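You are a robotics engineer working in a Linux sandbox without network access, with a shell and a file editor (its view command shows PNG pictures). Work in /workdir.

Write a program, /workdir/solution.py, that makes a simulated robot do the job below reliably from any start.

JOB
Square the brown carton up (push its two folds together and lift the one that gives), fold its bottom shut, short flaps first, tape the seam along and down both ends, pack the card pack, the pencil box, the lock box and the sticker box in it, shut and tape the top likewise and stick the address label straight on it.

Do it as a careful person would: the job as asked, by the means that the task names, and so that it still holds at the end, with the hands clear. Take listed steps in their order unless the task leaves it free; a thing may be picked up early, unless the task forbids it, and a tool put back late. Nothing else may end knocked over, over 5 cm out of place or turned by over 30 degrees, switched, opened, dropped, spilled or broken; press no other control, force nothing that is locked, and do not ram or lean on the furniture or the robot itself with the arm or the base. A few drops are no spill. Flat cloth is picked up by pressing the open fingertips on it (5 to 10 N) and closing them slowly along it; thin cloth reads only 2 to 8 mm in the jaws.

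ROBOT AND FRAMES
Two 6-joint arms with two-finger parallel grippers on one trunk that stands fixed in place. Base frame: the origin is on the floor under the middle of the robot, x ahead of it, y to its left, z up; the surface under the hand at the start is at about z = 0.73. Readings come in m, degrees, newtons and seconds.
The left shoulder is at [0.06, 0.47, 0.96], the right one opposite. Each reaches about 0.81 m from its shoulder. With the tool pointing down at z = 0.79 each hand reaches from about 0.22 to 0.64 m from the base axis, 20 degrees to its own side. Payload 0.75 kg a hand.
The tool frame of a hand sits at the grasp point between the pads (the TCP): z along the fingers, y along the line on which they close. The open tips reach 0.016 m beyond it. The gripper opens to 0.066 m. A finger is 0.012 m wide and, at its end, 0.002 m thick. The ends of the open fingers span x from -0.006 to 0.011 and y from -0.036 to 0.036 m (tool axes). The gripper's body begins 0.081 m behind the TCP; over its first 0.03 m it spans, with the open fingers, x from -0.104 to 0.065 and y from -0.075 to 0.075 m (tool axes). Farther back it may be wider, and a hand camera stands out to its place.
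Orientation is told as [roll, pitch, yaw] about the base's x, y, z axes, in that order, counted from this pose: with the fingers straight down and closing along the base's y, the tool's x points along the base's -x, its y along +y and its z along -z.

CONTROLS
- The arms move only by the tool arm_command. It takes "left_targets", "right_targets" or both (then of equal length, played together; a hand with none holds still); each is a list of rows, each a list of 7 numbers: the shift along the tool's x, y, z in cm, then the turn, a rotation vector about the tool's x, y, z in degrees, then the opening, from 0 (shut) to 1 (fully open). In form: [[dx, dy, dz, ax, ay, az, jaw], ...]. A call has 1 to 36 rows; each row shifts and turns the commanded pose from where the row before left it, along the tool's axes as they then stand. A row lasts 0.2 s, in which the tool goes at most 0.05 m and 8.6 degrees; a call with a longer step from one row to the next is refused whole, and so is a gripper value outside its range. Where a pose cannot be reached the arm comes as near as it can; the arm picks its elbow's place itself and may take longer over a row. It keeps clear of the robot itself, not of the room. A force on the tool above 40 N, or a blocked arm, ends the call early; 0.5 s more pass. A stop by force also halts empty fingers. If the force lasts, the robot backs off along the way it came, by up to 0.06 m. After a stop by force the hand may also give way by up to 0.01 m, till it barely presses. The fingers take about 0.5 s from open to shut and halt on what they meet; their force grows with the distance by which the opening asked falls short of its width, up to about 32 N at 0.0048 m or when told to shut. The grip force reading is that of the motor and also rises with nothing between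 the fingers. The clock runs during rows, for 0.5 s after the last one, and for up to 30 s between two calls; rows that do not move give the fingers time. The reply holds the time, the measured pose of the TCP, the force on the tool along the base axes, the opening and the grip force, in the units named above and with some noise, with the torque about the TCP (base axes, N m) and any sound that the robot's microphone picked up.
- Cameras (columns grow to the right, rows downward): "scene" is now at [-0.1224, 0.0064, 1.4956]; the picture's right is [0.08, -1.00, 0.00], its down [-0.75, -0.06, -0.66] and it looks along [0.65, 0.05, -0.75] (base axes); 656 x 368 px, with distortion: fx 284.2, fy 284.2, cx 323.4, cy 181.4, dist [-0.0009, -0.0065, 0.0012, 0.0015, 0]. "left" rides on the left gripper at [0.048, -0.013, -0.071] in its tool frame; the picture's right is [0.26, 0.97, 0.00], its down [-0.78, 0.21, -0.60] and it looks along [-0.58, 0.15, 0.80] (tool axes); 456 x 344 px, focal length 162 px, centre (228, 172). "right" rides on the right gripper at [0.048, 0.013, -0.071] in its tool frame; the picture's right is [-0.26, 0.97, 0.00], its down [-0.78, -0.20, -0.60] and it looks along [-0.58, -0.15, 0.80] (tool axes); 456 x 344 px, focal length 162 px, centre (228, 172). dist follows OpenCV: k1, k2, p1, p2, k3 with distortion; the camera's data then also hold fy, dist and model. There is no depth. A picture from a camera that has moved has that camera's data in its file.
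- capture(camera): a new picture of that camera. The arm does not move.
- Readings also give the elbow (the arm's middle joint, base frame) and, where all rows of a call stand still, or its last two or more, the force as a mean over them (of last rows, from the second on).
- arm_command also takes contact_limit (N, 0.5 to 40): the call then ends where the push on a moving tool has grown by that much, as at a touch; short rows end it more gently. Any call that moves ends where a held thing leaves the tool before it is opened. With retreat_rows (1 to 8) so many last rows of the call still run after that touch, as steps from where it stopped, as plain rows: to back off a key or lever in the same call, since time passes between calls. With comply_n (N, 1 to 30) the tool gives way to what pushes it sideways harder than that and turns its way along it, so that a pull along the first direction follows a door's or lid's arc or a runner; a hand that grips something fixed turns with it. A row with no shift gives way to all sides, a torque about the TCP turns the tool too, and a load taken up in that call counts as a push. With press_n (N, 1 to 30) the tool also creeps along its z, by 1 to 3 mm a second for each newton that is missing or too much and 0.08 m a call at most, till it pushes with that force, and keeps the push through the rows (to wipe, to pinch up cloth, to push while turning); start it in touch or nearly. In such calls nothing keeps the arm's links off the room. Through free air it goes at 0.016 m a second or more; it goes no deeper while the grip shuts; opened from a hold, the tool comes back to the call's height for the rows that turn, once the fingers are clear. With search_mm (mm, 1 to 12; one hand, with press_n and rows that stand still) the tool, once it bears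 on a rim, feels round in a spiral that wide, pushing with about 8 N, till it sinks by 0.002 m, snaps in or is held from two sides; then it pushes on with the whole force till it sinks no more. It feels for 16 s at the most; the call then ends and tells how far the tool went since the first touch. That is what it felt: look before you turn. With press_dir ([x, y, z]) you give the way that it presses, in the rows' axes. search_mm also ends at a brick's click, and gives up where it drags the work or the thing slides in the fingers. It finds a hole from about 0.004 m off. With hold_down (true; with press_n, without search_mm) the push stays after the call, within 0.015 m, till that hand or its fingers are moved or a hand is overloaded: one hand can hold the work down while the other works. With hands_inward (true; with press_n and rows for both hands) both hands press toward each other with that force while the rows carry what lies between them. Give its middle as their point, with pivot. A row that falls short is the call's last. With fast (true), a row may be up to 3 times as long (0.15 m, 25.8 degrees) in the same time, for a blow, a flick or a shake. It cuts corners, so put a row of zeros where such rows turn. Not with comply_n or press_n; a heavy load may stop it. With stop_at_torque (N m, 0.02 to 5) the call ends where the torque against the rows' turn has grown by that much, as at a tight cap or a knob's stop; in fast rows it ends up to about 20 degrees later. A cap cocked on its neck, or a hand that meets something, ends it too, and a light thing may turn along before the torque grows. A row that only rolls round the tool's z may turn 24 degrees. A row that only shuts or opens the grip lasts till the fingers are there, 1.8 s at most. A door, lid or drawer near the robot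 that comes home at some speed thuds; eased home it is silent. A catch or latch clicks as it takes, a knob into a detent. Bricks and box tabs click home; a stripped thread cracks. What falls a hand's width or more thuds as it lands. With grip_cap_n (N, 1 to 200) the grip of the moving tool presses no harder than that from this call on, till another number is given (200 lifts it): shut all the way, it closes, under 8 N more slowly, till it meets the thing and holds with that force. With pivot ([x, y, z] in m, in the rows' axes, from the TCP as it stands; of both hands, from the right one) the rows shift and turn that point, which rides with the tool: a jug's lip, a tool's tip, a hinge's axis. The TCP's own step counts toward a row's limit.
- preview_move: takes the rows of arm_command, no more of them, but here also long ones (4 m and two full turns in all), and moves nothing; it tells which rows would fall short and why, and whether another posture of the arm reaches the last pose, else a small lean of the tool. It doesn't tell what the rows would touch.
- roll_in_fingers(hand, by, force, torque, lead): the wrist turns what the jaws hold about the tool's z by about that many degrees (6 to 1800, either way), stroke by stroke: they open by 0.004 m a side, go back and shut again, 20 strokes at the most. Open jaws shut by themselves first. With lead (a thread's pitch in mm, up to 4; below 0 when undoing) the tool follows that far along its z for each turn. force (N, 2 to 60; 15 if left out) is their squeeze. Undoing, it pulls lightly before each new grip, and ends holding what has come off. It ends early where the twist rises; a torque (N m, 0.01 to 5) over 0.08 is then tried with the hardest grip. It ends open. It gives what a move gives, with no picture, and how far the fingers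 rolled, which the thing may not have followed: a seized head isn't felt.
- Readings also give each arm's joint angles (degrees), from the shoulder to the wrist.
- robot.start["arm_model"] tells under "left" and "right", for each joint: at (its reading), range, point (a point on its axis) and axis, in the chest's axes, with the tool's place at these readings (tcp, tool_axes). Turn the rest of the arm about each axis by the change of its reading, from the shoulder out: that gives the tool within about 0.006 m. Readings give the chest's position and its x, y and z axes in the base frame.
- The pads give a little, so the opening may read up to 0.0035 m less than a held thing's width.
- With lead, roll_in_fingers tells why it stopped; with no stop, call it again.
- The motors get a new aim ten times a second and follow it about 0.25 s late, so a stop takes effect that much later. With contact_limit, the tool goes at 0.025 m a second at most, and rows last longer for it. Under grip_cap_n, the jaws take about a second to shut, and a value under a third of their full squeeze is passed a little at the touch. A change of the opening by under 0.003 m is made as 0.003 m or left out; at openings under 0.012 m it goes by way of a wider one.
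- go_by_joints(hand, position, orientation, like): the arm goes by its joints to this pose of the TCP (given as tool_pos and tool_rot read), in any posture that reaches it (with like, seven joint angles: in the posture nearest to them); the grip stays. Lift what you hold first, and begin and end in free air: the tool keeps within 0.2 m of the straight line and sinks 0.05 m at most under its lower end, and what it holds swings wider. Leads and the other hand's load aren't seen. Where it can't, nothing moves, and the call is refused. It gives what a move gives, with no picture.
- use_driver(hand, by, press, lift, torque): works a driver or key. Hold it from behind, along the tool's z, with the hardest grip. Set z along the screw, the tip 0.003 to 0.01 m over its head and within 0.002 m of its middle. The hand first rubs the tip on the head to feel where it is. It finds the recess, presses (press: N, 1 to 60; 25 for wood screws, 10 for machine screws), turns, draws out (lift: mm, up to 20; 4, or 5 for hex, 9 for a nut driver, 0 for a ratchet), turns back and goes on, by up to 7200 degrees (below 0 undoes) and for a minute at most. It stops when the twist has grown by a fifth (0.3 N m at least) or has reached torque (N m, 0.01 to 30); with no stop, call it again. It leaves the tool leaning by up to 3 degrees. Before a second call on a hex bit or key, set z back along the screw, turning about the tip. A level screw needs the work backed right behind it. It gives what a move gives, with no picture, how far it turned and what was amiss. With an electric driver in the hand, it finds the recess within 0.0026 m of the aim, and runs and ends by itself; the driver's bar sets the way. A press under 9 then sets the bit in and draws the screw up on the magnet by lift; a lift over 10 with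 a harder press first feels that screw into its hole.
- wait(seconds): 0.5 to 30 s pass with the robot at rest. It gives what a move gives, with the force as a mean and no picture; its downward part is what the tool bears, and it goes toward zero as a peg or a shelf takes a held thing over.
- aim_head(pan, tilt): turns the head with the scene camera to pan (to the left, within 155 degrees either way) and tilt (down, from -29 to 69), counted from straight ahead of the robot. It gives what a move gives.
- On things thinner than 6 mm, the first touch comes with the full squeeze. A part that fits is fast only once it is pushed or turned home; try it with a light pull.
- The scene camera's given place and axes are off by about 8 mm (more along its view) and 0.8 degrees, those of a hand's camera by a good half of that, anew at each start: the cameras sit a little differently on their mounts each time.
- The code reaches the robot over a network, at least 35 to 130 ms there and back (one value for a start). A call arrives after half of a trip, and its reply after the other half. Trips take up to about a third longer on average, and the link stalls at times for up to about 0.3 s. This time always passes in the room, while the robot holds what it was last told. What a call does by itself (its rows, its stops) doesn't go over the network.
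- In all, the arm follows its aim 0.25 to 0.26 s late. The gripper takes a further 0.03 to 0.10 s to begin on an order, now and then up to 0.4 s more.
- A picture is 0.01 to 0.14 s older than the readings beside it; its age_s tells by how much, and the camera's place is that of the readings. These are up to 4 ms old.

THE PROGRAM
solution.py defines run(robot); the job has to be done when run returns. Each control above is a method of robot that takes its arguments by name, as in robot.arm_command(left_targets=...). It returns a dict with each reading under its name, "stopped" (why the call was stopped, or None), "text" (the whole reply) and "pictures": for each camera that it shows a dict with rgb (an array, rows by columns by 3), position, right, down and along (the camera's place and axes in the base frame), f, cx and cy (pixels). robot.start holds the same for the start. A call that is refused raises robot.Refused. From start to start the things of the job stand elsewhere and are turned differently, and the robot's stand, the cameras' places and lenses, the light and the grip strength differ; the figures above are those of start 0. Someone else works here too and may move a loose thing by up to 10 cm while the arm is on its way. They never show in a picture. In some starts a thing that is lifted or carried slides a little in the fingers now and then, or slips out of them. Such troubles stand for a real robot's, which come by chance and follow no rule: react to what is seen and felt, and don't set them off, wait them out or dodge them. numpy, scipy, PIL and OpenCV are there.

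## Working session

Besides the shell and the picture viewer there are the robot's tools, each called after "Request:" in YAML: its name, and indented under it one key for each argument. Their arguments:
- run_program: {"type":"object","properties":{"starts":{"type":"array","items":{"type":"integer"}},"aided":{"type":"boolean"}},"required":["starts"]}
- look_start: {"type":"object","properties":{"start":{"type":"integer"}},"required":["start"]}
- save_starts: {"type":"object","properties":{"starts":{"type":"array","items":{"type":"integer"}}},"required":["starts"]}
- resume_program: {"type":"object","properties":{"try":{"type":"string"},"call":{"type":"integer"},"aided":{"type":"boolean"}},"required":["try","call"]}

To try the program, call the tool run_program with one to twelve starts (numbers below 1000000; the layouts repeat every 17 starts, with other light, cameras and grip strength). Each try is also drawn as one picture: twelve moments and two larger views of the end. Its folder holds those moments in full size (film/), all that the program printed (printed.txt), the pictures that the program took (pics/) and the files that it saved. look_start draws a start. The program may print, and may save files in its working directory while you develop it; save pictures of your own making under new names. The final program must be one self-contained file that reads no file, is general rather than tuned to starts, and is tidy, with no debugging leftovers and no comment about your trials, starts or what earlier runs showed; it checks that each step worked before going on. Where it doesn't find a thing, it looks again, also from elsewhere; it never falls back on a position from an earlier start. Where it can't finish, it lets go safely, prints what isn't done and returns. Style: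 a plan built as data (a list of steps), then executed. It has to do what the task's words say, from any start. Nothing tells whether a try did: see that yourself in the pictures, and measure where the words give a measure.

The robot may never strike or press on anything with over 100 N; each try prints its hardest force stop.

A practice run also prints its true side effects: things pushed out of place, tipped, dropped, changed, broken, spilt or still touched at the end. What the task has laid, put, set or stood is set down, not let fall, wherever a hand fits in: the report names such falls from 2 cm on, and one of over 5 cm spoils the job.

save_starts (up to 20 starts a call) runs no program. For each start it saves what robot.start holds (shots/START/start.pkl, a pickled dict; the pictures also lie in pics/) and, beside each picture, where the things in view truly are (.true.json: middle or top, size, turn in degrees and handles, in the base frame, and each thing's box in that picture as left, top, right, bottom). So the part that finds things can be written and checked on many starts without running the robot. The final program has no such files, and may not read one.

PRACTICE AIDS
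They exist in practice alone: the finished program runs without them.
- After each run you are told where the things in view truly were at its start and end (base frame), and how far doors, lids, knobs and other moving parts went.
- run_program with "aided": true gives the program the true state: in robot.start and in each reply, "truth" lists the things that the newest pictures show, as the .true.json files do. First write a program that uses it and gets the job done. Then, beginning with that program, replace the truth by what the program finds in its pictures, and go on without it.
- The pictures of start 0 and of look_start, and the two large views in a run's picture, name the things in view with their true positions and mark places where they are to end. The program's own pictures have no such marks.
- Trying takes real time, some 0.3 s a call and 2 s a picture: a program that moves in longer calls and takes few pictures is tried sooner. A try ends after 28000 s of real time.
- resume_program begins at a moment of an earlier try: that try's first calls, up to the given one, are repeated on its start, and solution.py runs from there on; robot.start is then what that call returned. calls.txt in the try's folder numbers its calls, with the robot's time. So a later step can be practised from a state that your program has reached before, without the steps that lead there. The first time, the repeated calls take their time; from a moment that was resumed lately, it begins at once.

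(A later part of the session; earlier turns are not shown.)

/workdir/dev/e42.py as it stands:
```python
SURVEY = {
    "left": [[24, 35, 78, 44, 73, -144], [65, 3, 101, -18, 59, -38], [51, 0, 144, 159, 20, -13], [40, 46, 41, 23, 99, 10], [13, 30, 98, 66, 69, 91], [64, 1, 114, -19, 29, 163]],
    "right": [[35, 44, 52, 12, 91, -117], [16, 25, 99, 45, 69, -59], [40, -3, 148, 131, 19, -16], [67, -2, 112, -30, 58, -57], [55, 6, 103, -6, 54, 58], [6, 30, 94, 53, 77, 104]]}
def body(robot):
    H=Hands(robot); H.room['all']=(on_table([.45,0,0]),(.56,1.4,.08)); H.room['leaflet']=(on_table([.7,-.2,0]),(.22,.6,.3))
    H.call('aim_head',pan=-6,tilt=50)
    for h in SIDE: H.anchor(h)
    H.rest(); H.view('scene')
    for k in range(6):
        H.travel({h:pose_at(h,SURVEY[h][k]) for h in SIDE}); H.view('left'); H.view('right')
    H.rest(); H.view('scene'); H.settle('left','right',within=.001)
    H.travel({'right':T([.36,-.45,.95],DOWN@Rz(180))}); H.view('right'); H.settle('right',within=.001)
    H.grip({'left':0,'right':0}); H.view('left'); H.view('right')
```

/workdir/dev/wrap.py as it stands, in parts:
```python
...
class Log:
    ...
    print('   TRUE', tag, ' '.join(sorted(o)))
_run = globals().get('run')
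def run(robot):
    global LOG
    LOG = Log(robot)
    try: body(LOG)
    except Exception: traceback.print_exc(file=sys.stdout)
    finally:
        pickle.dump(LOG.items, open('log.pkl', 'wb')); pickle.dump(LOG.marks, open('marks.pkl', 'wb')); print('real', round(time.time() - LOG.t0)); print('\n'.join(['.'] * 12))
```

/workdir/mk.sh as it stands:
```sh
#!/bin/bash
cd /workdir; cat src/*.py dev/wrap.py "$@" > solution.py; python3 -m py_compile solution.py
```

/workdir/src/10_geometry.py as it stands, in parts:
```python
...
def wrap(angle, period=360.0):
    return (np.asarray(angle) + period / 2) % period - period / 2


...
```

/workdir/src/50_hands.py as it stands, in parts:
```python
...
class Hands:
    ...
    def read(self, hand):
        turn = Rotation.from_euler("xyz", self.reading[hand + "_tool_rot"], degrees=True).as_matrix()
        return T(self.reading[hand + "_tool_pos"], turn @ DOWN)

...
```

```bash
cd /workdir && for n in 25 26 27 28 31 33 34 35 37 38 40; do echo "=== e$n"; cat dev/e$n.py; done; cat dev/mot.py
```

```text
=== e25
def body(b):
    S=stand(b); hz=.164
    RR=lambda t:Rz(90)@Ry(-t)@R0@Rz(180); RL=lambda t:Rz(-90)@Ry(-t)@R0
    H2=lambda z:S@tip([.015,-.068,hz+z],RR(48))
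    H1=lambda x,y,z,t=33,o=0:S@tip([x,y,hz+z],Rx(-o)@Ry(-t)@R0)
    b.move('left',sh(b.cmd['left'],[0,.03,.05]),grip_cap_n=200); b.move('right',sh(b.cmd['right'],[0,-.03,.03]),grip_cap_n=200)
    b.swing('right',H2(.06)); b.move('right',H2(-.016),step=.008,tag='hold'); snap(b)
    b.swing('left',H1(.048,.018,.10,33,8),jaw=1); snap(b,'left','scene')
    b.move('left',H1(.048,.018,.05),H1(.048,.016,-.02),step=.008,tag='down'); snap(b,'left','scene')
    b.move('left',H1(.048,0,-.048),step=.005,tag='mid'); snap(b,'left','scene')
    b.move('right',H2(.03),step=.012,tag='off'); snap(b,'left','scene')
    def P(h,be,back=0):
        s=SIDE[h]; R=RR(75) if s>0 else RL(75)
        return S@T([s*.075,0,hz+.004],Ry(-s*be))@T([s*.002,-s*(.097+back),.047],R)
    b.move('right',sh(P('right',0,.05),[-.02,0,0]),P('right',0,.045),jaw=.7,step=.02); b.move('right',P('right',0),step=.012,tag='in'); snap(b,'right','scene')
    b.grip('right',0,tag='pinch'); snap(b)
    b.move('right',*[P('right',x) for x in range(5,41,5)],tag='roll'); snap(b,'left','scene')
    b.grip('left',.3); snap(b)
    b.move('left',H1(.03,0,.01,22,5),H1(.012,.005,.07,10,22),H1(.01,.03,.12,10,35),step=.012,turn=5,tag='out'); snap(b)
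    b.move('right',*[P('right',x) for x in range(45,71,5)],tag='roll'); snap(b)
    b.move('left',sh(b.cmd['left'],[-.04,.13,0])); b.swing('left',P('left',0,.05),jaw=.7); b.move('left',P('left',0),step=.012,tag='in'); snap(b,'left','scene')
    b.grip('left',0,tag='pinch'); snap(b)
    b.move('left',*[P('left',x) for x in range(5,41,5)],tag='roll'); snap(b)
    b.move('left',*[P('left',x) for x in range(45,71,5)],tag='roll'); snap(b)
    b.move2([P('left',x) for x in(75,80,85)],[P('right',x) for x in(75,80,85)],tag='roll'); snap(b)
    b.move2([P('left',x) for x in(70,55,40)],[P('right',x) for x in(70,55,40)],turn=5,tag='back'); snap(b)
    b.play({h:[b.cmd[h]]*3 for h in SIDE},{h:.3 for h in SIDE}); b.move2([P('left',40,.07)],[P('right',40,.07)],step=.015,tag='off'); snap(b)
=== e26
def body(b):
    S=stand(b); hz=.168
    b.move2([sh(b.cmd['left'],[0,.1,.1])],[sh(b.cmd['right'],[0,-.03,.1])],grip_cap_n=200)
    G=T([-.077,0,.232],Ry(90)@Rz(15)@aim(X,-Z))
    b.swing('right',sh(S@G,[0,-.01,.05]),jaw=1); b.move('right',S@G,step=.012); b.grip('right',0); snap(b)
    E=lambda a:T([.38,-.05,.733],Rz(a))
    b.move('right',sh(S@G,[0,0,.003]),E(35)@G,E(65)@G,sh(E(65)@G,[0,0,-.003]),step=.012,turn=5,tag='turn'); b.grip('right',.6); b.move('right',b.cmd['right']@T([0,0,-.06]),step=.015); 
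    b.move('right',sh(b.cmd['right'],[-.05,-.12,0])); snap(b)
    S=stand(b); print('S',S[:3,3],rotv(S[:3,:3]))
    def F(h,al,p,r=.052,off=0,y=0):
        s=-SIDE[h]; R=Ry(90-p)@R0 if s>0 else Ry(p-90)@R0@Rz(180)
        return S@tip(np.array([s*.075,y,hz])+Ry(-s*al)@[s*(.004+off),0,r],R,(-.006*np.clip(al/60,0,1),0,.016))
    b.play({'left':b.jpath('left',F('left',36,35,off=.04,y=.03)),'right':b.jpath('right',F('right',0,35,off=.04))},{'left':.8,'right':.8}); snap(b,'left','scene')
    b.move2([F('left',36,35,y=.03)],[F('right',0,35)],step=.012,tag='in'); snap(b)
    for f0,f1 in((0,.33),(.33,.66),(.66,1)):
        fs=np.linspace(f0,f1,7)[1:]
        b.move2([F('left',36+f*60,35-10*f,y=.03) for f in fs],[F('right',f*96,35) for f in fs],step=.012,tag='fold'); snap(b)
    snap(b,'left','right')
    L=lambda x,z,p=18:S@tip([x,.03,hz+z],Ry(90-p)@R0,(-.006,0,.016))
    b.move('right',sh(b.cmd['right'],S[:3,:3]@[-.015,0,0]),step=.005)
    b.move('left',L(.02,.008),L(-.02,.008),L(-.02,-.006),step=.005,tag='over'); snap(b,'left','scene')
    b.move('right',sh(b.cmd['right'],[0,-.01,.05]),step=.012); snap(b,'left','scene')
    b.move('right',sh(b.cmd['right'],[0,-.2,.05])); b.call('aim_head',pan=-25,tilt=50); snap(b)
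    g=b.truth['red tape gun']; G=T(g['centre'],Rz(g['yaw']))
    H=T([-0.052,-0.017,-0.002],Ry(-20)@R0@Rz(180))
    b.swing('right',sh(G@H,[0,0,.1]),jaw=1,tag='over'); b.move('right',G@H,step=.012,tag='down'); b.grip('right',0,tag='grip'); snap(b,'right','scene')
    b.move('right',sh(G@H,[.02,0,.1]),sh(G@H,[.03,0,.2]),step=.012,tag='lift'); snap(b,'right','scene')
    H=T([-0.052,-0.017,-0.002],Ry(-50)@R0@Rz(180))
    G=true_gun(b,(b.at('right')@inv(H))[:3,:3]); H=inv(G)@b.at('right'); print('H',H[:3,3],rotv(H[:3,:3]@Rz(180)@R0))
=== e27
def body(b):
    S=stand(b); hz=.168
    def P(be,back=0):
        return S@T([-.075,0,hz],Ry(be))@T([-.002,.093+back,.05],Rz(-90)@Ry(-72)@R0@Rz(180))
    b.swing('left',sh(P(0,.07),[-.02,.08,.06]),jaw=.7); b.move('left',P(0,.07),step=.02); b.move('left',P(0),step=.012,tag='in'); snap(b,'left','scene')
    b.grip('left',0,tag='pinch'); snap(b)
    if b.gap('left')<.001: return
    b.move('left',*[P(x) for x in range(5,41,5)],tag='roll'); snap(b)
    b.move('left',*[P(x) for x in range(45,81,5)],tag='roll'); snap(b,'left','scene')
    b.move('left',*[P(x) for x in range(70,39,-10)],turn=5,tag='back'); b.grip('left',.4); b.move('left',P(40,.06),step=.015); 
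    b.move('left',sh(b.cmd['left'],[0,.1,.08])); snap(b)
    S=stand(b); print('S',S[:3,3],rotv(S[:3,:3]))
    def F(h,al,p,r=.056,off=0,y=.03,f=0):
        s=-SIDE[h]; R=Ry(90-p)@R0 if s>0 else Ry(p-90)@R0@Rz(180)
        return loaded(b,h,S@tip(np.array([s*.075,y,hz])+Ry(-s*al)@[s*(.004+off),0,r],R,(-.006*np.clip(al/60,0,1),0,.016)),S[:3,:3]@Ry(-s*al)@[s*f,0,0])
    b.play({h:b.jpath(h,sh(F(h,38,40,off=.04),[0,0,.03])) for h in SIDE},{'left':.7,'right':.7}); snap(b,'left','scene')
    b.move2([F('left',38,40)],[F('right',38,45)],step=.012,tag='in'); snap(b)
    for a0,a1 in((38,60),(60,75),(75,90)):
        fs=np.linspace(a0,a1,5)[1:]
        b.move2([F('left',a,np.interp(a,[38,90],[40,28]),f=(a-30)/6) for a in fs],[F('right',a,50,r=np.interp(a,[60,90],[.056,.045]),f=(a-30)/6) for a in fs],step=.012,tag='fold'); snap(b)
    snap(b,'left','right')
    L=lambda x,z,F=0,p=28:loaded(b,'left',S@tip([x,.03,hz+z],Ry(90-p)@R0,(-.006,0,.016)),[0,0,F])
    b.move('left',L(.015,.012,8),L(-.018,.012,8),L(-.018,.004,16),step=.005,tag='over'); snap(b,'left','scene')
    b.move('right',sh(b.cmd['right'],[0,-.02,.07]),step=.012); snap(b,'left','scene')
    b.move('left',L(-.018,.004,22),step=.005,tag='more'); snap(b,'left','scene')
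    b.move('right',sh(b.cmd['right'],[0,-.15,.05])); b.call('aim_head',pan=-25,tilt=50); snap(b)
    g=b.truth['red tape gun']; G=T(g['centre'],Rz(g['yaw']))
    H=T([-0.056,-0.017,-0.002],Ry(-20)@R0@Rz(180))
    b.swing('right',sh(G@H,[0,0,.1]),jaw=1,tag='over'); b.move('right',G@H,step=.012,tag='down'); b.grip('right',0,tag='grip')
    b.move('right',sh(G@H,[.02,0,.1]),sh(G@H,[.03,0,.2]),step=.012,tag='lift'); snap(b)
    H=T([-0.052,-0.017,-0.002],Ry(-30)@R0@Rz(180))
    G=true_gun(b,(b.at('right')@inv(H))[:3,:3]); H=inv(G)@b.at('right'); print('H',H[:3,3],rotv(H[:3,:3]@Rz(180)@R0)); b.mem['H']=H; b.mem['S']=S; b.call('aim_head',pan=-8,tilt=50); snap(b)
=== e28
def body(b):
    S=stand(b) if 0 else T([.386,-.045,.73],Rz(67)); top=.170
    g=lambda s,z,t,x=0:gunpose(S,s,z,t,x)@b.mem['H']
    b.swing('right',g(.12,.24,70,-.16),tag='turn'); b.move('right',g(.15,.22,82),step=.02); b.mem['H']=gstate(b,S)
    b.move('right',g(.145,top-.04,82),step=.012); b.mem['H']=gstate(b,S)
    b.move('right',g(.125,top-.04,82),step=.005); gstate(b,S)
    b.move('right',g(.11,top-.04,82),step=.004); gstate(b,S)
    b.move('right',g(.11,top-.01,82),step=.004); gstate(b,S)
    b.move('right',g(.108,top+.006,80),g(.095,top+.008,70),step=.004); gstate(b,S)
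    b.move('right',g(.06,top+.004,60),step=.005); gstate(b,S,'left','scene')
    b.move('right',g(.03,top+.004,55),step=.005); gstate(b,S,'left','scene')
    print(list(b.fresh))
=== e31
def body(b):
    S=T([.387,-.043,.73],Rz(67)); top=.170
    g=lambda s,z,t,x=0:gunpose(S,s,z,t,x)@b.mem['H']
    look(b,'left',app(S,[.18,-.03,.29]),app(S,[0,-.0,.15])); gstate(b,S,'left')
    for s,z in((.03,-.01),(.015,-.01),(0,-.02),(-.015,-.02),(-.03,-.03),(-.045,-.03),(-.06,-.04),(-.075,-.04)):
        b.move('right',g(s,top+z,55),step=.005); gstate(b,S,'left')
    b.pic('scene')
=== e33
def body(b):
    S=T([.387,-.043,.73],Rz(67)); top=.170
    g=lambda s,z,t,x=0:gunpose(S,s,z,t,x)@b.mem['H']
    s=-.115; z=top-.025
    for k in range(16):
        b.move('right',g(s,z,20,-.006),step=.005); M=(S[:3,:3].T@b.r['right_moment'])[0]; print('   M',M,s,z); gstate(b,S)
        s+=np.clip((1.1-M)*.02,-.005,.007)
        if M>.9: z-=.008
=== e34
def body(b):
    snap(b); S=stand(b); print('S',S[:3,3],rotv(S[:3,:3]))
    def F(h,al,tau,r=.06,off=0):
        s=-SIDE[h]; return S@tip(np.array([0,s*.105,.164])+Rx(s*al)@[0,s*off,r],Rx(-s*tau)@R0)
    both=lambda f,**k:b.move2(f('left'),f('right'),**k)
    # straddle each flap's free edge with half-open jaws, then swing it
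    b.play({h:b.jpath(h,sh(F(h,45,35,.1),[0,0,.03])) for h in SIDE},{h:0 for h in SIDE},grip_cap_n=200)
    both(lambda h:[F(h,80,35,.085),F(h,82,30,.068)],step=.008,tag='under'); snap(b)
    tau=lambda a:np.interp(a,[-90,0,80],[20,20,30])
    for to in(0,-30,-60,-85):
        both(lambda h:[F(h,x,tau(x),.064) for x in np.arange(70 if to==0 else to+50,to-1,-5)],step=.008,tag=f'to{to}'); snap(b); print(b.r['left_moment'],b.r['right_moment'])
        both(lambda h:[F(h,x,tau(x),.064) for x in np.arange(to,75,10)],step=.012,tag=f'back'); snap(b)
=== e35
def body(b):
    S=T([.427,-.062,.73],Rz(71)); top=.170
    g=lambda s,z,t,x=0:gunpose(S,s,z,t,x)@b.mem['H']
    b.move('right',g(-.15,top-.03,25),g(-.16,top+.04,35),step=.012); gstate(b,S)
    b.move('left',sh(b.cmd['left'],[0,.01,.05]),sh(b.cmd['left'],[-.05,.2,.08]))
    b.move('right',g(-.05,top+.08,50),g(0,top+.08,60,-.05),g(.08,.26,70,-.18)); 
    G=T([.416,-.476,.759],Rz(10)); H=T([-.05,-.02,0],Ry(-36)@R0@Rz(180))
    b.swing('right',sh(G@H,[0,0,.12]));
    b.move('right',sh(G@H,[0,0,.02]),step=.012); touch(b,'right',[0,0,-.03],limit=6); b.grip('right',1)
    b.move('right',sh(b.cmd['right'],[0.02,0,.15])); snap(b)
    look(b,'left',[.42,.2,.88],[.53,.16,.8]); snap(b,'left')
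    look(b,'left',[.48,.29,.84],[.53,.16,.8],low=.77); snap(b,'left')
    print(b.fresh.get('address label'),b.fresh.get('label feeder'))
=== e37
def body(b):
    def lab(*c):
        snap(b,*c); print('   ',{k:v for k,v in b.fresh.get('address label',{}).items() if k not in('name','box','size')},b.fresh.get('label feeder',{}).get('centre'),b.r.get('heard'),b.r['left_moment'])
    G=lambda p,yaw=0:Rz(yaw)@Ry(p)@aim(X,Z)
    t=b.truth['address label']; L=T(t['centre'],Rz(t['yaw']+90))
    P=lambda x,z=0,p=12,y=-.026:L@tip([x,y,z],G(p))
    b.swing('left',P(-.09,.05,20,0),jaw=.3); b.move('left',P(-.045,.011),step=.012)
    b.move('left',P(-.017,.011),step=.008); lab('left'); b.grip('left',0,grip_cap_n=200); lab('left')
    for x,y,z,p in((-.014,-.026,.022,25),(-.008,-.024,.030,40),(0,-.020,.038,55),(.008,-.014,.046,65),(.016,-.008,.055,70),(.024,0,.065,70),(.03,0,.09,70)):
        b.move('left',P(x,z,p,y),step=.003,turn=4); lab('left')
    lab('scene')
=== e38
def body(b):
    def lab(*c):
        snap(b,*c); print('   ',{k:v for k,v in b.fresh.get('address label',{}).items() if k not in('name','box','size')},b.r.get('heard'),b.r['left_moment'])
    S=T([.457,-.09,.90],Rz(-23))
    G=lambda p,yaw=0:Rz(yaw)@Ry(p)@aim(X,Z)
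    P=lambda x,y,z,p=29:S@tip([x,y,z],G(p))
    b.move('left',sh(b.cmd['left'],[-.05,0,.1])); b.swing('left',P(-.03,.015,.06)); lab('left','scene')
    b.move('left',P(-.03,.015,.025),step=.008); lab('left','scene')
    touch(b,'left',[0,0,-.035],limit=4); lab('left','scene')
    t=b.fresh['address label']; c=np.array(t['centre']); c[2]=.9
    Q=lambda d:T(c,S[:3,:3])@tip(d,Rz(100)@Ry(-25)@R0)
    b.swing('right',sh(Q([0,0,.1]),[0,-.12,0]),jaw=0); b.swing('right',Q([.015,0,.04])); b.move('right',Q([.015,0,.02]),step=.01); touch(b,'right',[0,0,-.035],limit=8); lab('left','scene')
    b.grip('left',.15); lab('left')
    b.move('left',b.cmd['left']@T([0,0,-.015]),step=.003); lab('left')
    b.move('left',b.cmd['left']@T([0,0,-.04]),step=.005); lab('left')
    b.move('right',sh(b.cmd['right'],[0,0,.05]),step=.01); lab('left','right','scene')
=== e40
def body(b):
    b.pic('scene'); c=b.fresh['brown carton inside']; az=c['yaw']+180; print(c)
    D=T([*c['top'][:2],.73],Rz(az-33)); E=T([.385,-.04,.73],Rz(100)); F=T([.385,-.04,.73],Rz(95)); N=12
    def V(h,D,z,a,p,off=0,f=0):
        s=-SIDE[h]; R=aim(-s*X,Y*s); R=R if R[2,0]>0 else R@Rz(180)
        M=D@T([0,0,z],Rx(-a))@T([s*.102,0,0],Rz(-12))@tip([s*off,0,0],Ry(-s*p)@R)
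        return loaded(b,h,M,D[:3,:3]@[s*f,0,0],(0,0,.016))
    def both(f,**k):
        b.move2(f('left'),f('right'),**k); d=app(b.at('left'),[0,0,.016])-app(b.at('right'),[0,0,.016]); print('   apart',np.linalg.norm(d).round(3),d[2].round(3)); return np.linalg.norm(d)
    b.play({h:b.jpath(h,V(h,D,.24,0,25,.06)) for h in SIDE},{h:1 for h in SIDE},grip_cap_n=200); snap(b)
    both(lambda h:[V(h,D,.125,0,20,.045)],step=.02,tag='down')
    both(lambda h:[V(h,D,.124,0,20,.005)],step=.01,tag='in'); snap(b,'left','right','scene')
    d0=both(lambda h:[V(h,D,.124,0,20,0,N)],step=.008,tag='squeeze'); snap(b,'left','right','scene')
    d=both(lambda h:[V(h,mix(D,E,f*f),.124+.08*f,0,20*(1-f),0,N) for f in np.linspace(0,1,7)[1:]],step=.012,turn=5,tag='lift'); snap(b)
    if d<d0-.03: return
    for a0 in(0,60,120): d=both(lambda h:[V(h,E,.204,a,0,0,N) for a in np.arange(a0+6,a0+61,6)],turn=6.1,tag='roll'); snap(b)
    if d<d0-.03: return
    for f0 in(0,.5): both(lambda h:[V(h,mix(E,F,f),.204-.125*f,180,-25*f,0,N) for f in np.linspace(f0,f0+.5,5)[1:]],step=.012,turn=5,tag='lower'); snap(b)
    both(lambda h:[V(h,F,.044,180,-28,0,N)],step=.005,tag='down'); snap(b)
    both(lambda h:[V(h,F,.046,180,-28,0.02)],step=.008,tag='free'); snap(b)
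    both(lambda h:[sh(V(h,F,.05,180,-30,0.05),[0,0,.03]),sh(V(h,F,.05,180,-30,0.07),[0,0,.15])],step=.02,tag='off'); snap(b)
np.set_printoptions(precision=3,suppress=True,linewidth=190)
X,Y,Z=np.eye(3)
def unit(v): v=np.asarray(v,float); return v/np.linalg.norm(v)
def rotv(R): return Rot.from_matrix(R).as_rotvec(degrees=True)
def rotm(v): return Rot.from_rotvec(v,degrees=True).as_matrix()
def T(p=(0,0,0),R=np.eye(3)):
    M=np.eye(4); M[:3,:3]=R; M[:3,3]=p; return M
def inv(M): return T(-M[:3,:3].T@M[:3,3],M[:3,:3].T)
def app(M,p): return np.asarray(p,float)@M[:3,:3].T+M[:3,3]
def aim(z,y):
    z=unit(z); x=unit(np.cross(y,z)); return np.array([x,np.cross(z,x),z]).T
def mix(A,B,f): return T(A[:3,3]+(B[:3,3]-A[:3,3])*f,A[:3,:3]@rotm(rotv(A[:3,:3].T@B[:3,:3])*f))
def dist(A,B): return np.linalg.norm(A[:3,3]-B[:3,3]),np.linalg.norm(rotv(A[:3,:3].T@B[:3,:3]))
def sh(M,d): return T(M[:3,3]+np.asarray(d,float),M[:3,:3])
class Unreachable(Exception): pass
class Bot:
    def __init__(s,robot):
        s.robot=robot; s.marks={}; s.mem={}; s.r=robot.start; s.truth={}; s.note(robot.start)
        s.cmd={h:s.at(h) for h in SIDE}; s.jaw={h:min(1,s.r[h+'_finger_gap']/0.0659) for h in SIDE}; s.verbose=True; s.n=0
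    def note(s,r):
        if 'truth' in r:
            s.fresh={t['name']:t for t in r['truth']}; s.truth.update(s.fresh)
    def call(s,name,**k):
        r=getattr(s.robot,name)(**k); s.note(r); s.n+=1
        if 't' in r: s.r=r
        s.mark()
        for l in r['text'].split('\n'):
            if ':' not in l and l!='taken' or 'sound' in l or 'micro' in l or 'heard' in l: print('   !',l)
        return r
    def mark(s): s.marks[s.n]=pickle.dumps({k:v for k,v in s.__dict__.items() if k in('cmd','jaw','truth','fresh','n','mem')})
    def at(s,h): return T(*pose(s.r,h))
    def q(s,h): return joints(s.r,h)
    def force(s,h): return np.array(s.r[h+'_ft_force'])
    def gap(s,h): return s.r[h+'_finger_gap']
    def pic(s,c): return s.call('capture',camera=c)['pictures'][c]
    def play(s,paths,jaws=None,check=True,tag='',**opt):
        """paths: hand -> list of poses, one per row"""
        n=max(len(p) for p in paths.values()); jaws=jaws or {}
        paths={h:list(p)+[p[-1]]*(n-len(p)) for h,p in paths.items()}
        if check:
            for h,p in paths.items():
                q=s.q(h)
                for i,M in enumerate(p):
                    q2,m=ik(h,M[:3,3],M[:3,:3],q)
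                    if m<0: raise Unreachable(f'{h} {tag} row {i}/{n} {M[:3,3]} {q2} {m:.1f}')
                    q=q2
        for a in range(0,n,36):
            args={};before=dict(s.cmd)
            for h,p in paths.items():
                rows=[];M=s.cmd[h]; J=jaws.get(h,s.jaw[h]); J=[J]*n if np.isscalar(J) else list(J)+[J[-1]]*(n-len(J))
                for N,j in zip(p[a:a+36],J[a:a+36]):
                    D=inv(M)@N; rows.append([float(v) for v in (*D[:3,3]*100,*rotv(D[:3,:3]),j)]); M=N
                args[h+'_targets']=rows; s.cmd[h]=M; s.jaw[h]=rows[-1][6]
            r=s.call('arm_command',**args,**opt)
            for k in r:
                if 'out of reach' in k: h=k.split()[0]; print('   SHORT',h,r[k]); s.cmd[h]=s.at(h)
            if r['stopped']:
                if 'as was asked' not in r['stopped']: print('   STOP',r['stopped'][:90])
                for h,p in paths.items():
                    if 'now the measured' in r['stopped']: s.cmd[h]=s.at(h); continue
                    c=[before[h]]+p[a:a+36]; c=[mix(A,B,f) for A,B in zip(c,c[1:]) for f in np.linspace(0,1,11)]
                    s.cmd[h]=min(c,key=lambda M:np.dot(dist(M,s.at(h)),(1,0.002)))
                if 'held thing left' in r['stopped'] and not opt.get('contact_limit'):
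                    k=a+int(r['stopped'].split('row ')[1].split()[0].strip(':'))-1
                    rest={h:s.dense(h,[p[k]])+p[k+1:] for h,p in paths.items()}
                    return s.play(rest,{h:j if np.isscalar(j) else j[-1] for h,j in jaws.items()},check,tag,**opt)
                break
        s.mark()
        if s.verbose:
            for h in paths:
                f=lambda v:','.join(f'{x:.0f}' for x in v)
                print(f"#{s.n} {s.r['t']:.0f}s {tag} {h[0]} at {f(s.at(h)[:3,3]*1000)} err {f((s.at(h)-s.cmd[h])[:3,3]*1000)} F {f(s.force(h))} gap {s.gap(h)*1000:.1f} q {f(s.q(h))}")
        return not r['stopped']
    def dense(s,h,way,step=0.04,turn=8.):
        out=[];M=s.cmd[h]
        for N in way:
            d,a=dist(M,N); n=max(1,int(np.ceil(max(d/step,a/turn)-1e-6))); out+=[mix(M,N,(i+1)/n) for i in range(n)]; M=N
        return out
    def move(s,h,*way,step=0.04,turn=8.,jaw=None,hold=0,**opt):
        p=s.dense(h,way,step,turn); return s.play({h:p+[p[-1]]*hold},None if jaw is None else {h:jaw},**opt)
    def move2(s,L,R,step=0.04,turn=8.,jaws=None,hold=0,**opt):
        out={'left':[],'right':[]}; A,B=s.cmd['left'],s.cmd['right']
        for A2,B2 in zip(L,R):
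            n=max(1,int(np.ceil(max(*np.divide(dist(A,A2),(step,turn)),*np.divide(dist(B,B2),(step,turn)))-1e-6)))
            out['left']+=[mix(A,A2,(i+1)/n) for i in range(n)]; out['right']+=[mix(B,B2,(i+1)/n) for i in range(n)]; A,B=A2,B2
        return s.play({h:p+[p[-1]]*hold for h,p in out.items()},jaws,**opt)
    def jpath(s,h,M,like=None,step=0.04,turn=8.):
        q0=ik(h,s.cmd[h][:3,3],s.cmd[h][:3,:3],s.q(h))[0]; q1,m=ik(h,M[:3,3],M[:3,:3],like)
        if m<0: raise Unreachable(f'{h} {M[:3,3]} {q1} {m:.1f}')
        if q0 is None: q0=s.q(h)
        n=1
        while True:
            P=[T(*fk(h,q0+(q1-q0)*i/n)) for i in range(n+1)]
            if all(d<=step and a<=turn for d,a in(dist(A,B) for A,B in zip([s.cmd[h]]+P[1:],P[1:]))) and np.abs(q1-q0).max()/n<=10: return P[1:]
            n+=1
    def swing(s,h,M,like=None,jaw=None,step=0.04,turn=8.,**opt):
        return s.play({h:s.jpath(h,M,like,step,turn)},None if jaw is None else {h:jaw},check=False,**opt)
    def grip(s,h,j,rows=3,**opt): return s.play({h:[s.cmd[h]]*rows},{h:j},check=False,**opt)
    def state(s,tag=''):
        o=[]
        for n,t in s.fresh.items():
            if 'now' in t:
                if 'flap' in n and abs(t['now'])<1.5 or 'back wall' in n and 'brown carton left wall' in s.fresh or 'right wall' in n and 'brown carton left wall' in s.fresh: continue
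                o.append(''.join(w[0] for w in n.split()[2:]).upper()+f"={t['now']:.0f}")
            elif n in('brown carton','brown carton inside') or ('tape' in n and (n!='red tape gun' or t.get('tilt'))): o.append(f"{n.split()[-1]}{t.get('centre',t.get('top'))} y{t.get('yaw')} t{t.get('tilt','')}")
        print('   TRUE',tag,' '.join(sorted(o)))
def look_from(h,eye,target,up=Z):
    """tool pose that puts the hand camera at eye, looking at target a little below the fingertips"""
    s=SIDE[h]; a=unit(np.subtract(target,eye)); r=unit(np.cross(up,a)); C=np.array([r,np.cross(a,r),a]).T
    Ct=np.array([unit([-.26*s,.97,0]),unit([-.78,-.2*s,-.6]),unit([-.58,-.15*s,.8])]).T; u,_,v=np.linalg.svd(Ct); Ct=u@v
    R=C@Rx(-14)@Ct.T
    return T(np.array(eye)-R@[.048,.013*s,-.071],R)
def run(robot):
    robot=Log(robot); b=Bot(robot); robot.bot=b
    if 'INIT' in globals():
        import base64; b.__dict__.update(pickle.loads(base64.b64decode(INIT)))
    try: body(b)
    except Exception:
        import traceback; traceback.print_exc(file=__import__('sys').stdout)
    finally: robot.save(); pickle.dump(b.marks,open('marks.pkl','wb')); print('real',round(time.time()-robot.t0),' '*1800)
def true_gun(b,guess):
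    from scipy.optimize import least_squares
    g=b.fresh['red tape gun']; d=np.subtract(g['handles'][0],g['centre'])
    def res(v):
        R=rotm(v)@guess
        return np.r_[(R@[-.0937,-.017,0]-d)*1000,wrap(np.degrees(np.arctan2(R[1,0],R[0,0]))-g['yaw'])*np.hypot(R[0,0],R[1,0])*2,(np.degrees(np.arccos(R[2,2]))-g['tilt'])*2,v*.01]
    r=least_squares(res,np.zeros(3)); return T(g['centre'],rotm(r.x)@guess)
def flat_frame(b):
    w=b.truth['brown carton left wall']; c=b.truth['brown carton inside']; R=Rz(c['yaw']+90)
    return T(np.array([*c['top'][:2],0.73])+R@[0.04,0,0],R)
def tip(p,R,off=(0,0,.016)): return T(np.asarray(p,float)-R@off,R)
def snap(b,*cams):
    for c in cams or ['scene']: b.pic(c)
    b.state()

def touch(b,h,d,limit=6,step=.003,tag='touch'):
    hit=not b.move(h,sh(b.cmd[h],d),step=step,contact_limit=limit,tag=tag)
    return hit
def carton(b):
    """frame at the front wall's middle: x to the top flaps, y to the left wall"""
    c=b.truth['brown carton inside']; R=Rz(c['yaw']+90); return T(np.array([*c['top'][:2],0.73])+R@[0.04,0,0],R)

def wall(b):
    for n in('left wall','right wall'):
        if 'brown carton '+n in b.fresh: return b.fresh['brown carton '+n]['now']
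    return 180-b.fresh['brown carton back wall']['now']
def tube(b):
    """front wall frame of the lying tube, from the truth"""
    c=b.fresh.get('brown carton')
    return T([*c['centre'][:2],.73],Rz(c['yaw']+90)) if c else carton(b)
def stand(b):
    """frame of a standing carton from the truth: origin on the table under its middle, y along the seam, z up"""
    f=b.truth; g=lambda n:np.array(f['brown carton '+n]['centre'])
    l,r=g('left wall'),g('right wall'); y=unit((l-r)*[1,1,0])
    return T([*(l+r)[:2]/2,.73],np.array([np.cross(y,Z),y,Z]).T)
def other(q): return np.array([*q[:3],wrap(q[3]+180),-q[4],wrap(q[5]+180)])
def solve(h,M,near=None): return ik(h,M[:3,3],M[:3,:3],near)[0]
GIVE=np.array([.6,.22,.3,.9,.35,2.5])
def loaded(b,h,M,F,at=(0,0,0)):
    """command that leaves the tool at M while the force F acts on it at the tool point `at`"""
    q=solve(h,M,b.q(h)); F=np.asarray(F,float)
    return T(*fk(h,q-GIVE*(jac(h,q).T@np.r_[F,np.cross(M[:3,:3]@at,F)])))
def look(b,h,eye,target,low=.76,**k):
    s=SIDE[h]; a=unit(np.subtract(target,eye)); r=unit(np.cross(Z,a)); C=np.array([r,np.cross(a,r),a]).T
    Ct=np.array([unit([-.26*s,.97,0]),unit([-.78,-.2*s,-.6]),unit([-.58,-.15*s,.8])]).T; u,_,v=np.linalg.svd(Ct); Ct=u@v; best=[]
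    for roll in range(0,360,15):
        for up in(-14,-25):
            R=C@Rz(roll)@Rx(up)@Ct.T; M=T(np.array(eye)-R@[.048,.013*s,-.071],R); q,m=ik(h,M[:3,3],R)
            if m>5 and plate(M)>0 and app(M,HULL)[:,2].min()>low: best.append((np.abs(q-b.q(h)).max()-min(m,30),roll,up,M))
    b.swing(h,min(best)[3],jaw=1,**k)
```

```bash
cd /workdir && cat dev/dbg.py dev/fake.py last.sh show.py rs.sh; ls runs | tail -30; ls runs/072_start17 runs/072_start17/pics | head -60; ls shots/0 shots/0/pics
```

```text
exec(open('/workdir/dev/base.py').read()); exec(open('/workdir/dev/vis.py').read())
import glob,os
from PIL import Image
def load(run):
    """list of (call, camera, picture, reply)"""
    d=glob.glob('/workdir/runs/'+run)[0]; out=[]
    last={}
    for i,(n,k,r) in enumerate(pickle.load(open(d+"/log.pkl","rb"))):
        last=r={**last,**r}
        for c,p in r['pictures'].items():
            f=glob.glob(f'{d}/pics/*_{c}.json'); f=[x for x in sorted(f) if np.allclose(json.load(open(x))['position'],p['position'],atol=1e-4) and abs(json.load(open(x)).get('age_s',0)-p.get('age_s',0))<1e-4]
            if f: out.append((i,c,dict(p,rgb=np.array(Image.open(f[0].replace('.json','.png')).convert('RGB'))),r))
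    return out
def draw(view,shape,place=None,s=2,crop=None,mask=False):
    im=view.rgb.copy()
    if mask: im[view.free<.5]=(im[view.free<.5]*.5+[0,0,90]).astype(np.uint8)
    im=cv2.resize(im,None,fx=s,fy=s,interpolation=cv2.INTER_CUBIC); P=Pieces(view,shape,place)
    if len(P.edge):
        P.nearest_edges()
        for e,f,t,h in zip(P.ends,P.found,P.trust,P.hidden[:,4]):
            a,b=((e+.5)*s-.5)*16; a,b=a*.75+b*.25,a*.25+b*.75
            cv2.line(im,tuple(a.astype(int)),tuple(b.astype(int)),(0,120,255) if h else (0,255,0) if t>.4 and abs(f)<1.5 else (255,0,0),1,cv2.LINE_AA,4)
    if crop: im=im[int(crop[1]*s):int(crop[3]*s),int(crop[0]*s):int(crop[2]*s)]
    return im
def sheet(ims,cols,name='a'):
    h=max(i.shape[0] for i in ims); w=max(i.shape[1] for i in ims); ims=[np.pad(i,((0,h-i.shape[0]),(0,w-i.shape[1]),(0,0))) for i in ims]; ims+=[ims[0]*0]*(-len(ims)%cols)
    Image.fromarray(np.vstack([np.hstack(ims[i:i+cols]) for i in range(0,len(ims),cols)])).save(f'/workdir/v/{name}.png')
ITEMS=('card pack','pencil box','lock box','sticker box')
def true_world(tr):
    c=tr['brown carton inside']; R=Rz(c['yaw']+90); S=[flat_shape(T(np.array([*c['top'][:2],0.73])+R@[0.04,0,0],R))]
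    for n in ITEMS: t=tr[n]; S.append(box_shape(on_table([*t['centre'][:2],t['yaw']]),t['size']))
    t=tr['label feeder']; S.append((np.zeros((0,2,3)),box_shape(on_table([*t['centre'][:2],t['yaw']]),t['size'])[1]))
    return joined(S)
"""dry run of solution.py on a kinematic stand-in: python3 dev/fake.py START"""
import sys,pickle,json,copy,os
exec(open('/workdir/solution.py').read())
class Fake:
    class Refused(Exception): pass
    def __init__(s,n):
        s.start=pickle.load(open(f'/workdir/shots/{n}/start.pkl','rb')); tr={}
        for c in('scene','left','right'):
            for t in json.load(open(f'/workdir/shots/{n}/pics/000_{c}.true.json'))['things']: tr[t['name']]=t
        s.start['truth']=list(tr.values()); s.r=copy.copy(s.start)
        s.M={h:T(s.r[h+'_tool_pos'],Rotation.from_euler('xyz',s.r[h+'_tool_rot'],degrees=True).as_matrix()@DOWN) for h in SIDE}
    def arm_command(s,**k):
        s.r=dict(s.r)
        for h in SIDE:
            assert len(k.get(h+'_targets',[]))<=36
            for row in k.get(h+'_targets',[]):
                assert np.linalg.norm(row[:3])<=5*(3 if k.get('fast') else 1) and np.linalg.norm(row[3:6])<=8.6*(3 if k.get('fast') else 1),row
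                s.M[h]=s.M[h]@T(np.array(row[:3])/100,rotm(row[3:6])); q,m=joints_for(h,s.M[h])
                if m<-2: print('FAKE unreachable',h,q,m)
                s.r[h+'_finger_gap']=round(row[6]*0.0659,4)
            s.r[h+'_tool_pos']=list(s.M[h][:3,3]); s.r[h+'_tool_rot']=list(Rotation.from_matrix(s.M[h][:3,:3]@DOWN).as_euler('xyz',degrees=True))
        s.r['t']=round(s.r['t']+.5+.2*len(k.get('left_targets',k.get('right_targets'))),1); return s.r
    def __getattr__(s,n): return lambda **k: s.r
os.makedirs('/tmp/fake',exist_ok=True); os.chdir('/tmp/fake'); run(Fake(int(sys.argv[1])))
#!/bin/bash
d=$(ls -d /workdir/runs/* | sort -t/ -k4 -n | tail -1); cat $d/printed.txt | sed 's/ M \[[^]]*\]//; s/ tNone//; s/  */ /g; s/\[ /[/g; s/ \]/]/g' | cut -c1-${1:-200}
"""python3 show.py RUN(-1=last) 'regex' cols scale [crop x0,y0,x1,y1 for scene] -> v/a.png"""
import sys,glob,re
from tools_m import *
runs=sorted(glob.glob('/workdir/runs/*'),key=lambda s:int(s.split('/')[-1].split('_')[0]))
a=sys.argv[1]; d=runs[int(a)] if a.startswith('-') else [r for r in runs if r.split('/')[-1].startswith(a.zfill(3)+'_')][0]
f=[x for x in sorted(glob.glob(d+'/pics/*.png'),key=lambda s:int(s.split('/')[-1].split('_')[0])) if re.search(sys.argv[2],x.split('/')[-1])]
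import os
if os.environ.get('S'): f=eval('f['+os.environ['S']+']')
crop=eval(sys.argv[5]) if len(sys.argv)>5 else None
ims=[]
for x in f:
    im=Image.open(x)
    if 'scene' not in x: im=im.rotate(180)
    if crop and ('scene' in x or not any('scene' in y for y in f)): im=im.crop(crop)
    if 'scene' in x and crop and any('scene' not in y for y in f): im=im.resize((456,int(456*im.height/im.width)),Image.LANCZOS)
    ims.append(im)
montage(ims,int(sys.argv[3]),'/workdir/v/'+os.environ.get('O','a')+'.png',float(sys.argv[4]),[x.split('/')[-1][:-4] for x in f]); print(d,len(f))
#!/bin/bash
# rs.sh RUN CALL files... : build solution.py with the Bot state of that call
cd /workdir; r=$1; c=$2; shift 2; ./mk.sh "$@"
python3 - <<PY
import pickle,base64,glob
m=pickle.load(open(glob.glob('runs/$r*')[0]+'/marks.pkl','rb'))[$c]
open('solution.py','a').write('\nINIT=%r\n'%base64.b64encode(m).decode())
PY
059_start12
060_start12
061_start12
062_start12
063_start12
064_start12
065_start12
066_start12
067_start12
068_start12
069_start12
070_start12
071_start12
071_start16
071_start21
071_start29
071_start4
071_start9
072_start17
072_start18
072_start19
072_start20
072_start22
072_start23
072_start24
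072_start25
072_start26
072_start27
072_start28
072_start38
runs/072_start17:
calls.txt
film
film.png
log.pkl
marks.pkl
pics
printed.txt
solution.py

runs/072_start17/pics:
000_left.json
000_left.png
000_right.json
000_right.png
000_scene.json
000_scene.png
006_scene.json
006_scene.png
008_left.json
008_left.png
009_right.json
009_right.png
012_left.json
012_left.png
013_right.json
013_right.png
017_left.json
017_left.png
018_right.json
018_right.png
022_left.json
022_left.png
023_right.json
023_right.png
026_left.json
026_left.png
027_right.json
027_right.png
030_left.json
030_left.png
031_right.json
031_right.png
033_scene.json
033_scene.png
038_right.json
038_right.png
shots/0:
pics
start.pkl

shots/0/pics:
000_left.json
000_left.png
000_left.true.json
000_right.json
000_right.png
000_right.true.json
000_scene.json
000_scene.png
000_scene.true.json
```

```bash
cd /workdir && python3 - <<'E'
s=open('dev/wrap.py').read()
s=s[:s.index("_run = globals()")]+'''_run = globals().get('run')
def run(robot):
    global LOG
    LOG = Log(robot); out = sys.stdout; sys.stdout = open('log.txt', 'w', buffering=1)
    try: (globals().get('body') or _run)(LOG)
    except Exception: traceback.print_exc(file=sys.stdout)
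    finally:
        pickle.dump(LOG.items, open('log.pkl', 'wb')); pickle.dump(LOG.marks, open('marks.pkl', 'wb')); print('real', round(time.time() - LOG.t0)); sys.stdout.close(); sys.stdout = out
'''
open('dev/wrap.py','w').write(s)
E
./mk.sh dev/e42.py; cat runs/072_start17/printed.txt | cut -c1-200; cat runs/072_start17/calls.txt | head -12; cat dev/layouts.py
```

```text
#4 6s body:travel l 347,362,988 e -0,1,-5 F 5,-2,1 g 65.9 | r 347,-361,989 e -0,-1,-5 F 4,1,0 g 65.9 | 
#6 10s body:travel l 458,150,895 e -3,4,-10 F -7,3,1 g 65.9 | r 464,-137,899 e -3,-2,-10 F -9,-6,-1 g 65.9 | 
#9 14s body:travel l 288,106,994 e -1,1,-7 F 2,-6,0 g 65.9 | r 420,-232,879 e -3,-3,-11 F 6,2,-2 g 65.9 | 
#13 24s body:travel l 288,147,899 e -3,2,-4 F 2,-4,-2 g 65.9 | r 301,-205,882 e -3,-3,-5 F 4,2,-3 g 65.9 | 
#17 34s body:travel l 422,72,948 e 2,5,-10 F -9,8,-2 g 65.9 | r 287,-155,978 e 0,-2,-7 F -2,-3,-2 g 65.9 | 
#20 39s body:travel l 456,206,890 e -2,3,-12 F 7,-2,-3 g 65.9 | r 321,-128,957 e -1,-3,-7 F -3,-5,-1 g 65.9 | 
#23 44s body:travel l 286,76,968 e -2,3,-7 F 3,-5,-1 g 65.9 | r 461,-275,891 e -3,-3,-9 F -7,-1,1 g 65.9 | 
#26 49s body:travel l 346,362,990 e -1,1,-3 F 4,-2,1 g 65.9 | r 345,-363,988 e -2,-2,-5 F 4,-0,1 g 65.9 | 
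#28 50s body:settle l 345,360,992 e -2,-1,-1 F 0,-1,-3 g 65.9 | r 345,-361,994 e -2,-1,1 F -0,0,-2 g 65.9 | 
#29 51s body:settle l 346,361,994 e -1,1,0 F 0,-0,-3 g 65.9 | r 348,-359,995 e 1,1,2 F -0,-0,-1 g 65.9 | 
#30 56s body:travel r 358,-450,946 e -2,0,-4 F -4,-0,-1 g 65.9 | 
   SHORT right hand o row 1 (row 1: joint 6 at its end (1 is at the shoulder); short by 0.011 m and 2.0 degrees)
Traceback (most recent call last):
  File "solution.py", line 729, in run
    try: body(LOG)
         ~~~~^^^^^
  File "solution.py", line 744, in body
    H.travel({'right':T([.36,-.45,.95],DOWN@Rz(180))}); H.view('right'); H.settle('right',within=.001)
                                                                         ~~~~~~~~^^^^^^^^^^^^^^^^^^^^^
  File "solution.py", line 606, in settle
    self.play({hand: [self.aim[hand]] for hand in off})
    ~~~~~~~~~^^^^^^^^^^^^^^^^^^^^^^^^^^^^^^^^^^^^^^^^^^
  File "solution.py", line 706, in play
    n = len(s.heard); ok = _play(s, paths, jaws, **o); fr = sys._getframe(1)
                           ~~~~~^^^^^^^^^^^^^^^^^^^^^
  File "solution.py", line 572, in play
    raise Trouble(f"the {short[0]} arm fell short of its aim")
<run_path>.Trouble: the right arm fell short of its aim
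real 59
.
.
.
.
.
.
.
.
.
.
.
.
1 1.5 s aim_head
2 2.3 s go_by_joints
3 3.1 s go_by_joints
4 5.5 s arm_command
5 5.6 s capture
6 10.2 s arm_command
7 10.3 s capture
8 10.4 s capture
9 13.9 s arm_command
10 14.0 s capture
11 14.1 s capture
12 21.9 s arm_command
import json,numpy as np,cv2,sys
sys.path.insert(0,'/workdir')
from PIL import Image
def truth(n):
    tr={}
    for c in('right','left','scene'):
        for t in json.load(open(f'/workdir/shots/{n}/pics/000_{c}.true.json'))['things']: tr[t['name']]=t
    return tr
if __name__=='__main__':
  ims=[]
  for n in range(17):
    tr=truth(n); im=np.full((260,400,3),255,np.uint8); S=300
    P=lambda x,y:(int(200-y*S),int(270-x*S))
    for x in np.arange(0,1,.1): cv2.line(im,P(x,-.7),P(x,.7),(225,225,225))
    for y in np.arange(-.6,.7,.1): cv2.line(im,P(0,y),P(1,y),(225,225,225) if abs(y)>.01 else (170,170,170))
    cv2.line(im,P(.17,-.7),P(.17,.7),(0,0,0)); cv2.line(im,P(.5,-.7),P(.5,.7),(170,170,170))
    def rect(c,s,yaw,col,off=(0,0)):
        a=np.radians(yaw); R=np.array([[np.cos(a),-np.sin(a)],[np.sin(a),np.cos(a)]])
        q=[np.array(c[:2])+R@(np.array([i*s[0]/2,j*s[1]/2])+off) for i,j in((1,1),(1,-1),(-1,-1),(-1,1))]
        cv2.polylines(im,[np.array([P(*p) for p in q])],True,col,1,cv2.LINE_AA)
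    for k,col in{'card pack':(255,0,200),'pencil box':(200,160,0),'lock box':(0,0,255),'sticker box':(0,160,0),'label feeder':(0,0,0),'address label':(120,120,120),'carton leaflet':(90,90,90),'red tape gun':(255,0,0)}.items():
        if k in tr: rect(tr[k]['centre'],tr[k]['size'],tr[k]['yaw'],col)
    if 'red tape gun' in tr: cv2.circle(im,P(*tr['red tape gun']['handles'][0][:2]),3,(255,0,0),-1)
    c=tr['brown carton inside']; rect(c['top'],(.36,.244),c['yaw'],(150,90,30),(.075,.04))
    cv2.putText(im,str(n),(5,20),0,.7,(0,0,0)); ims.append(im)
    f=lambda k:(tr[k]['centre'][:2],tr[k]['yaw']) if k in tr else None
    print(n,'feeder',f('label feeder'),'leaflet',f('carton leaflet'),'gun',f('red tape gun'),'carton',c['top'][:2],c['yaw'])
  ims+=[ims[0]*0]*3
  Image.fromarray(np.vstack([np.hstack(ims[i:i+4]) for i in range(0,20,4)])).save('/workdir/v/a.png')
```

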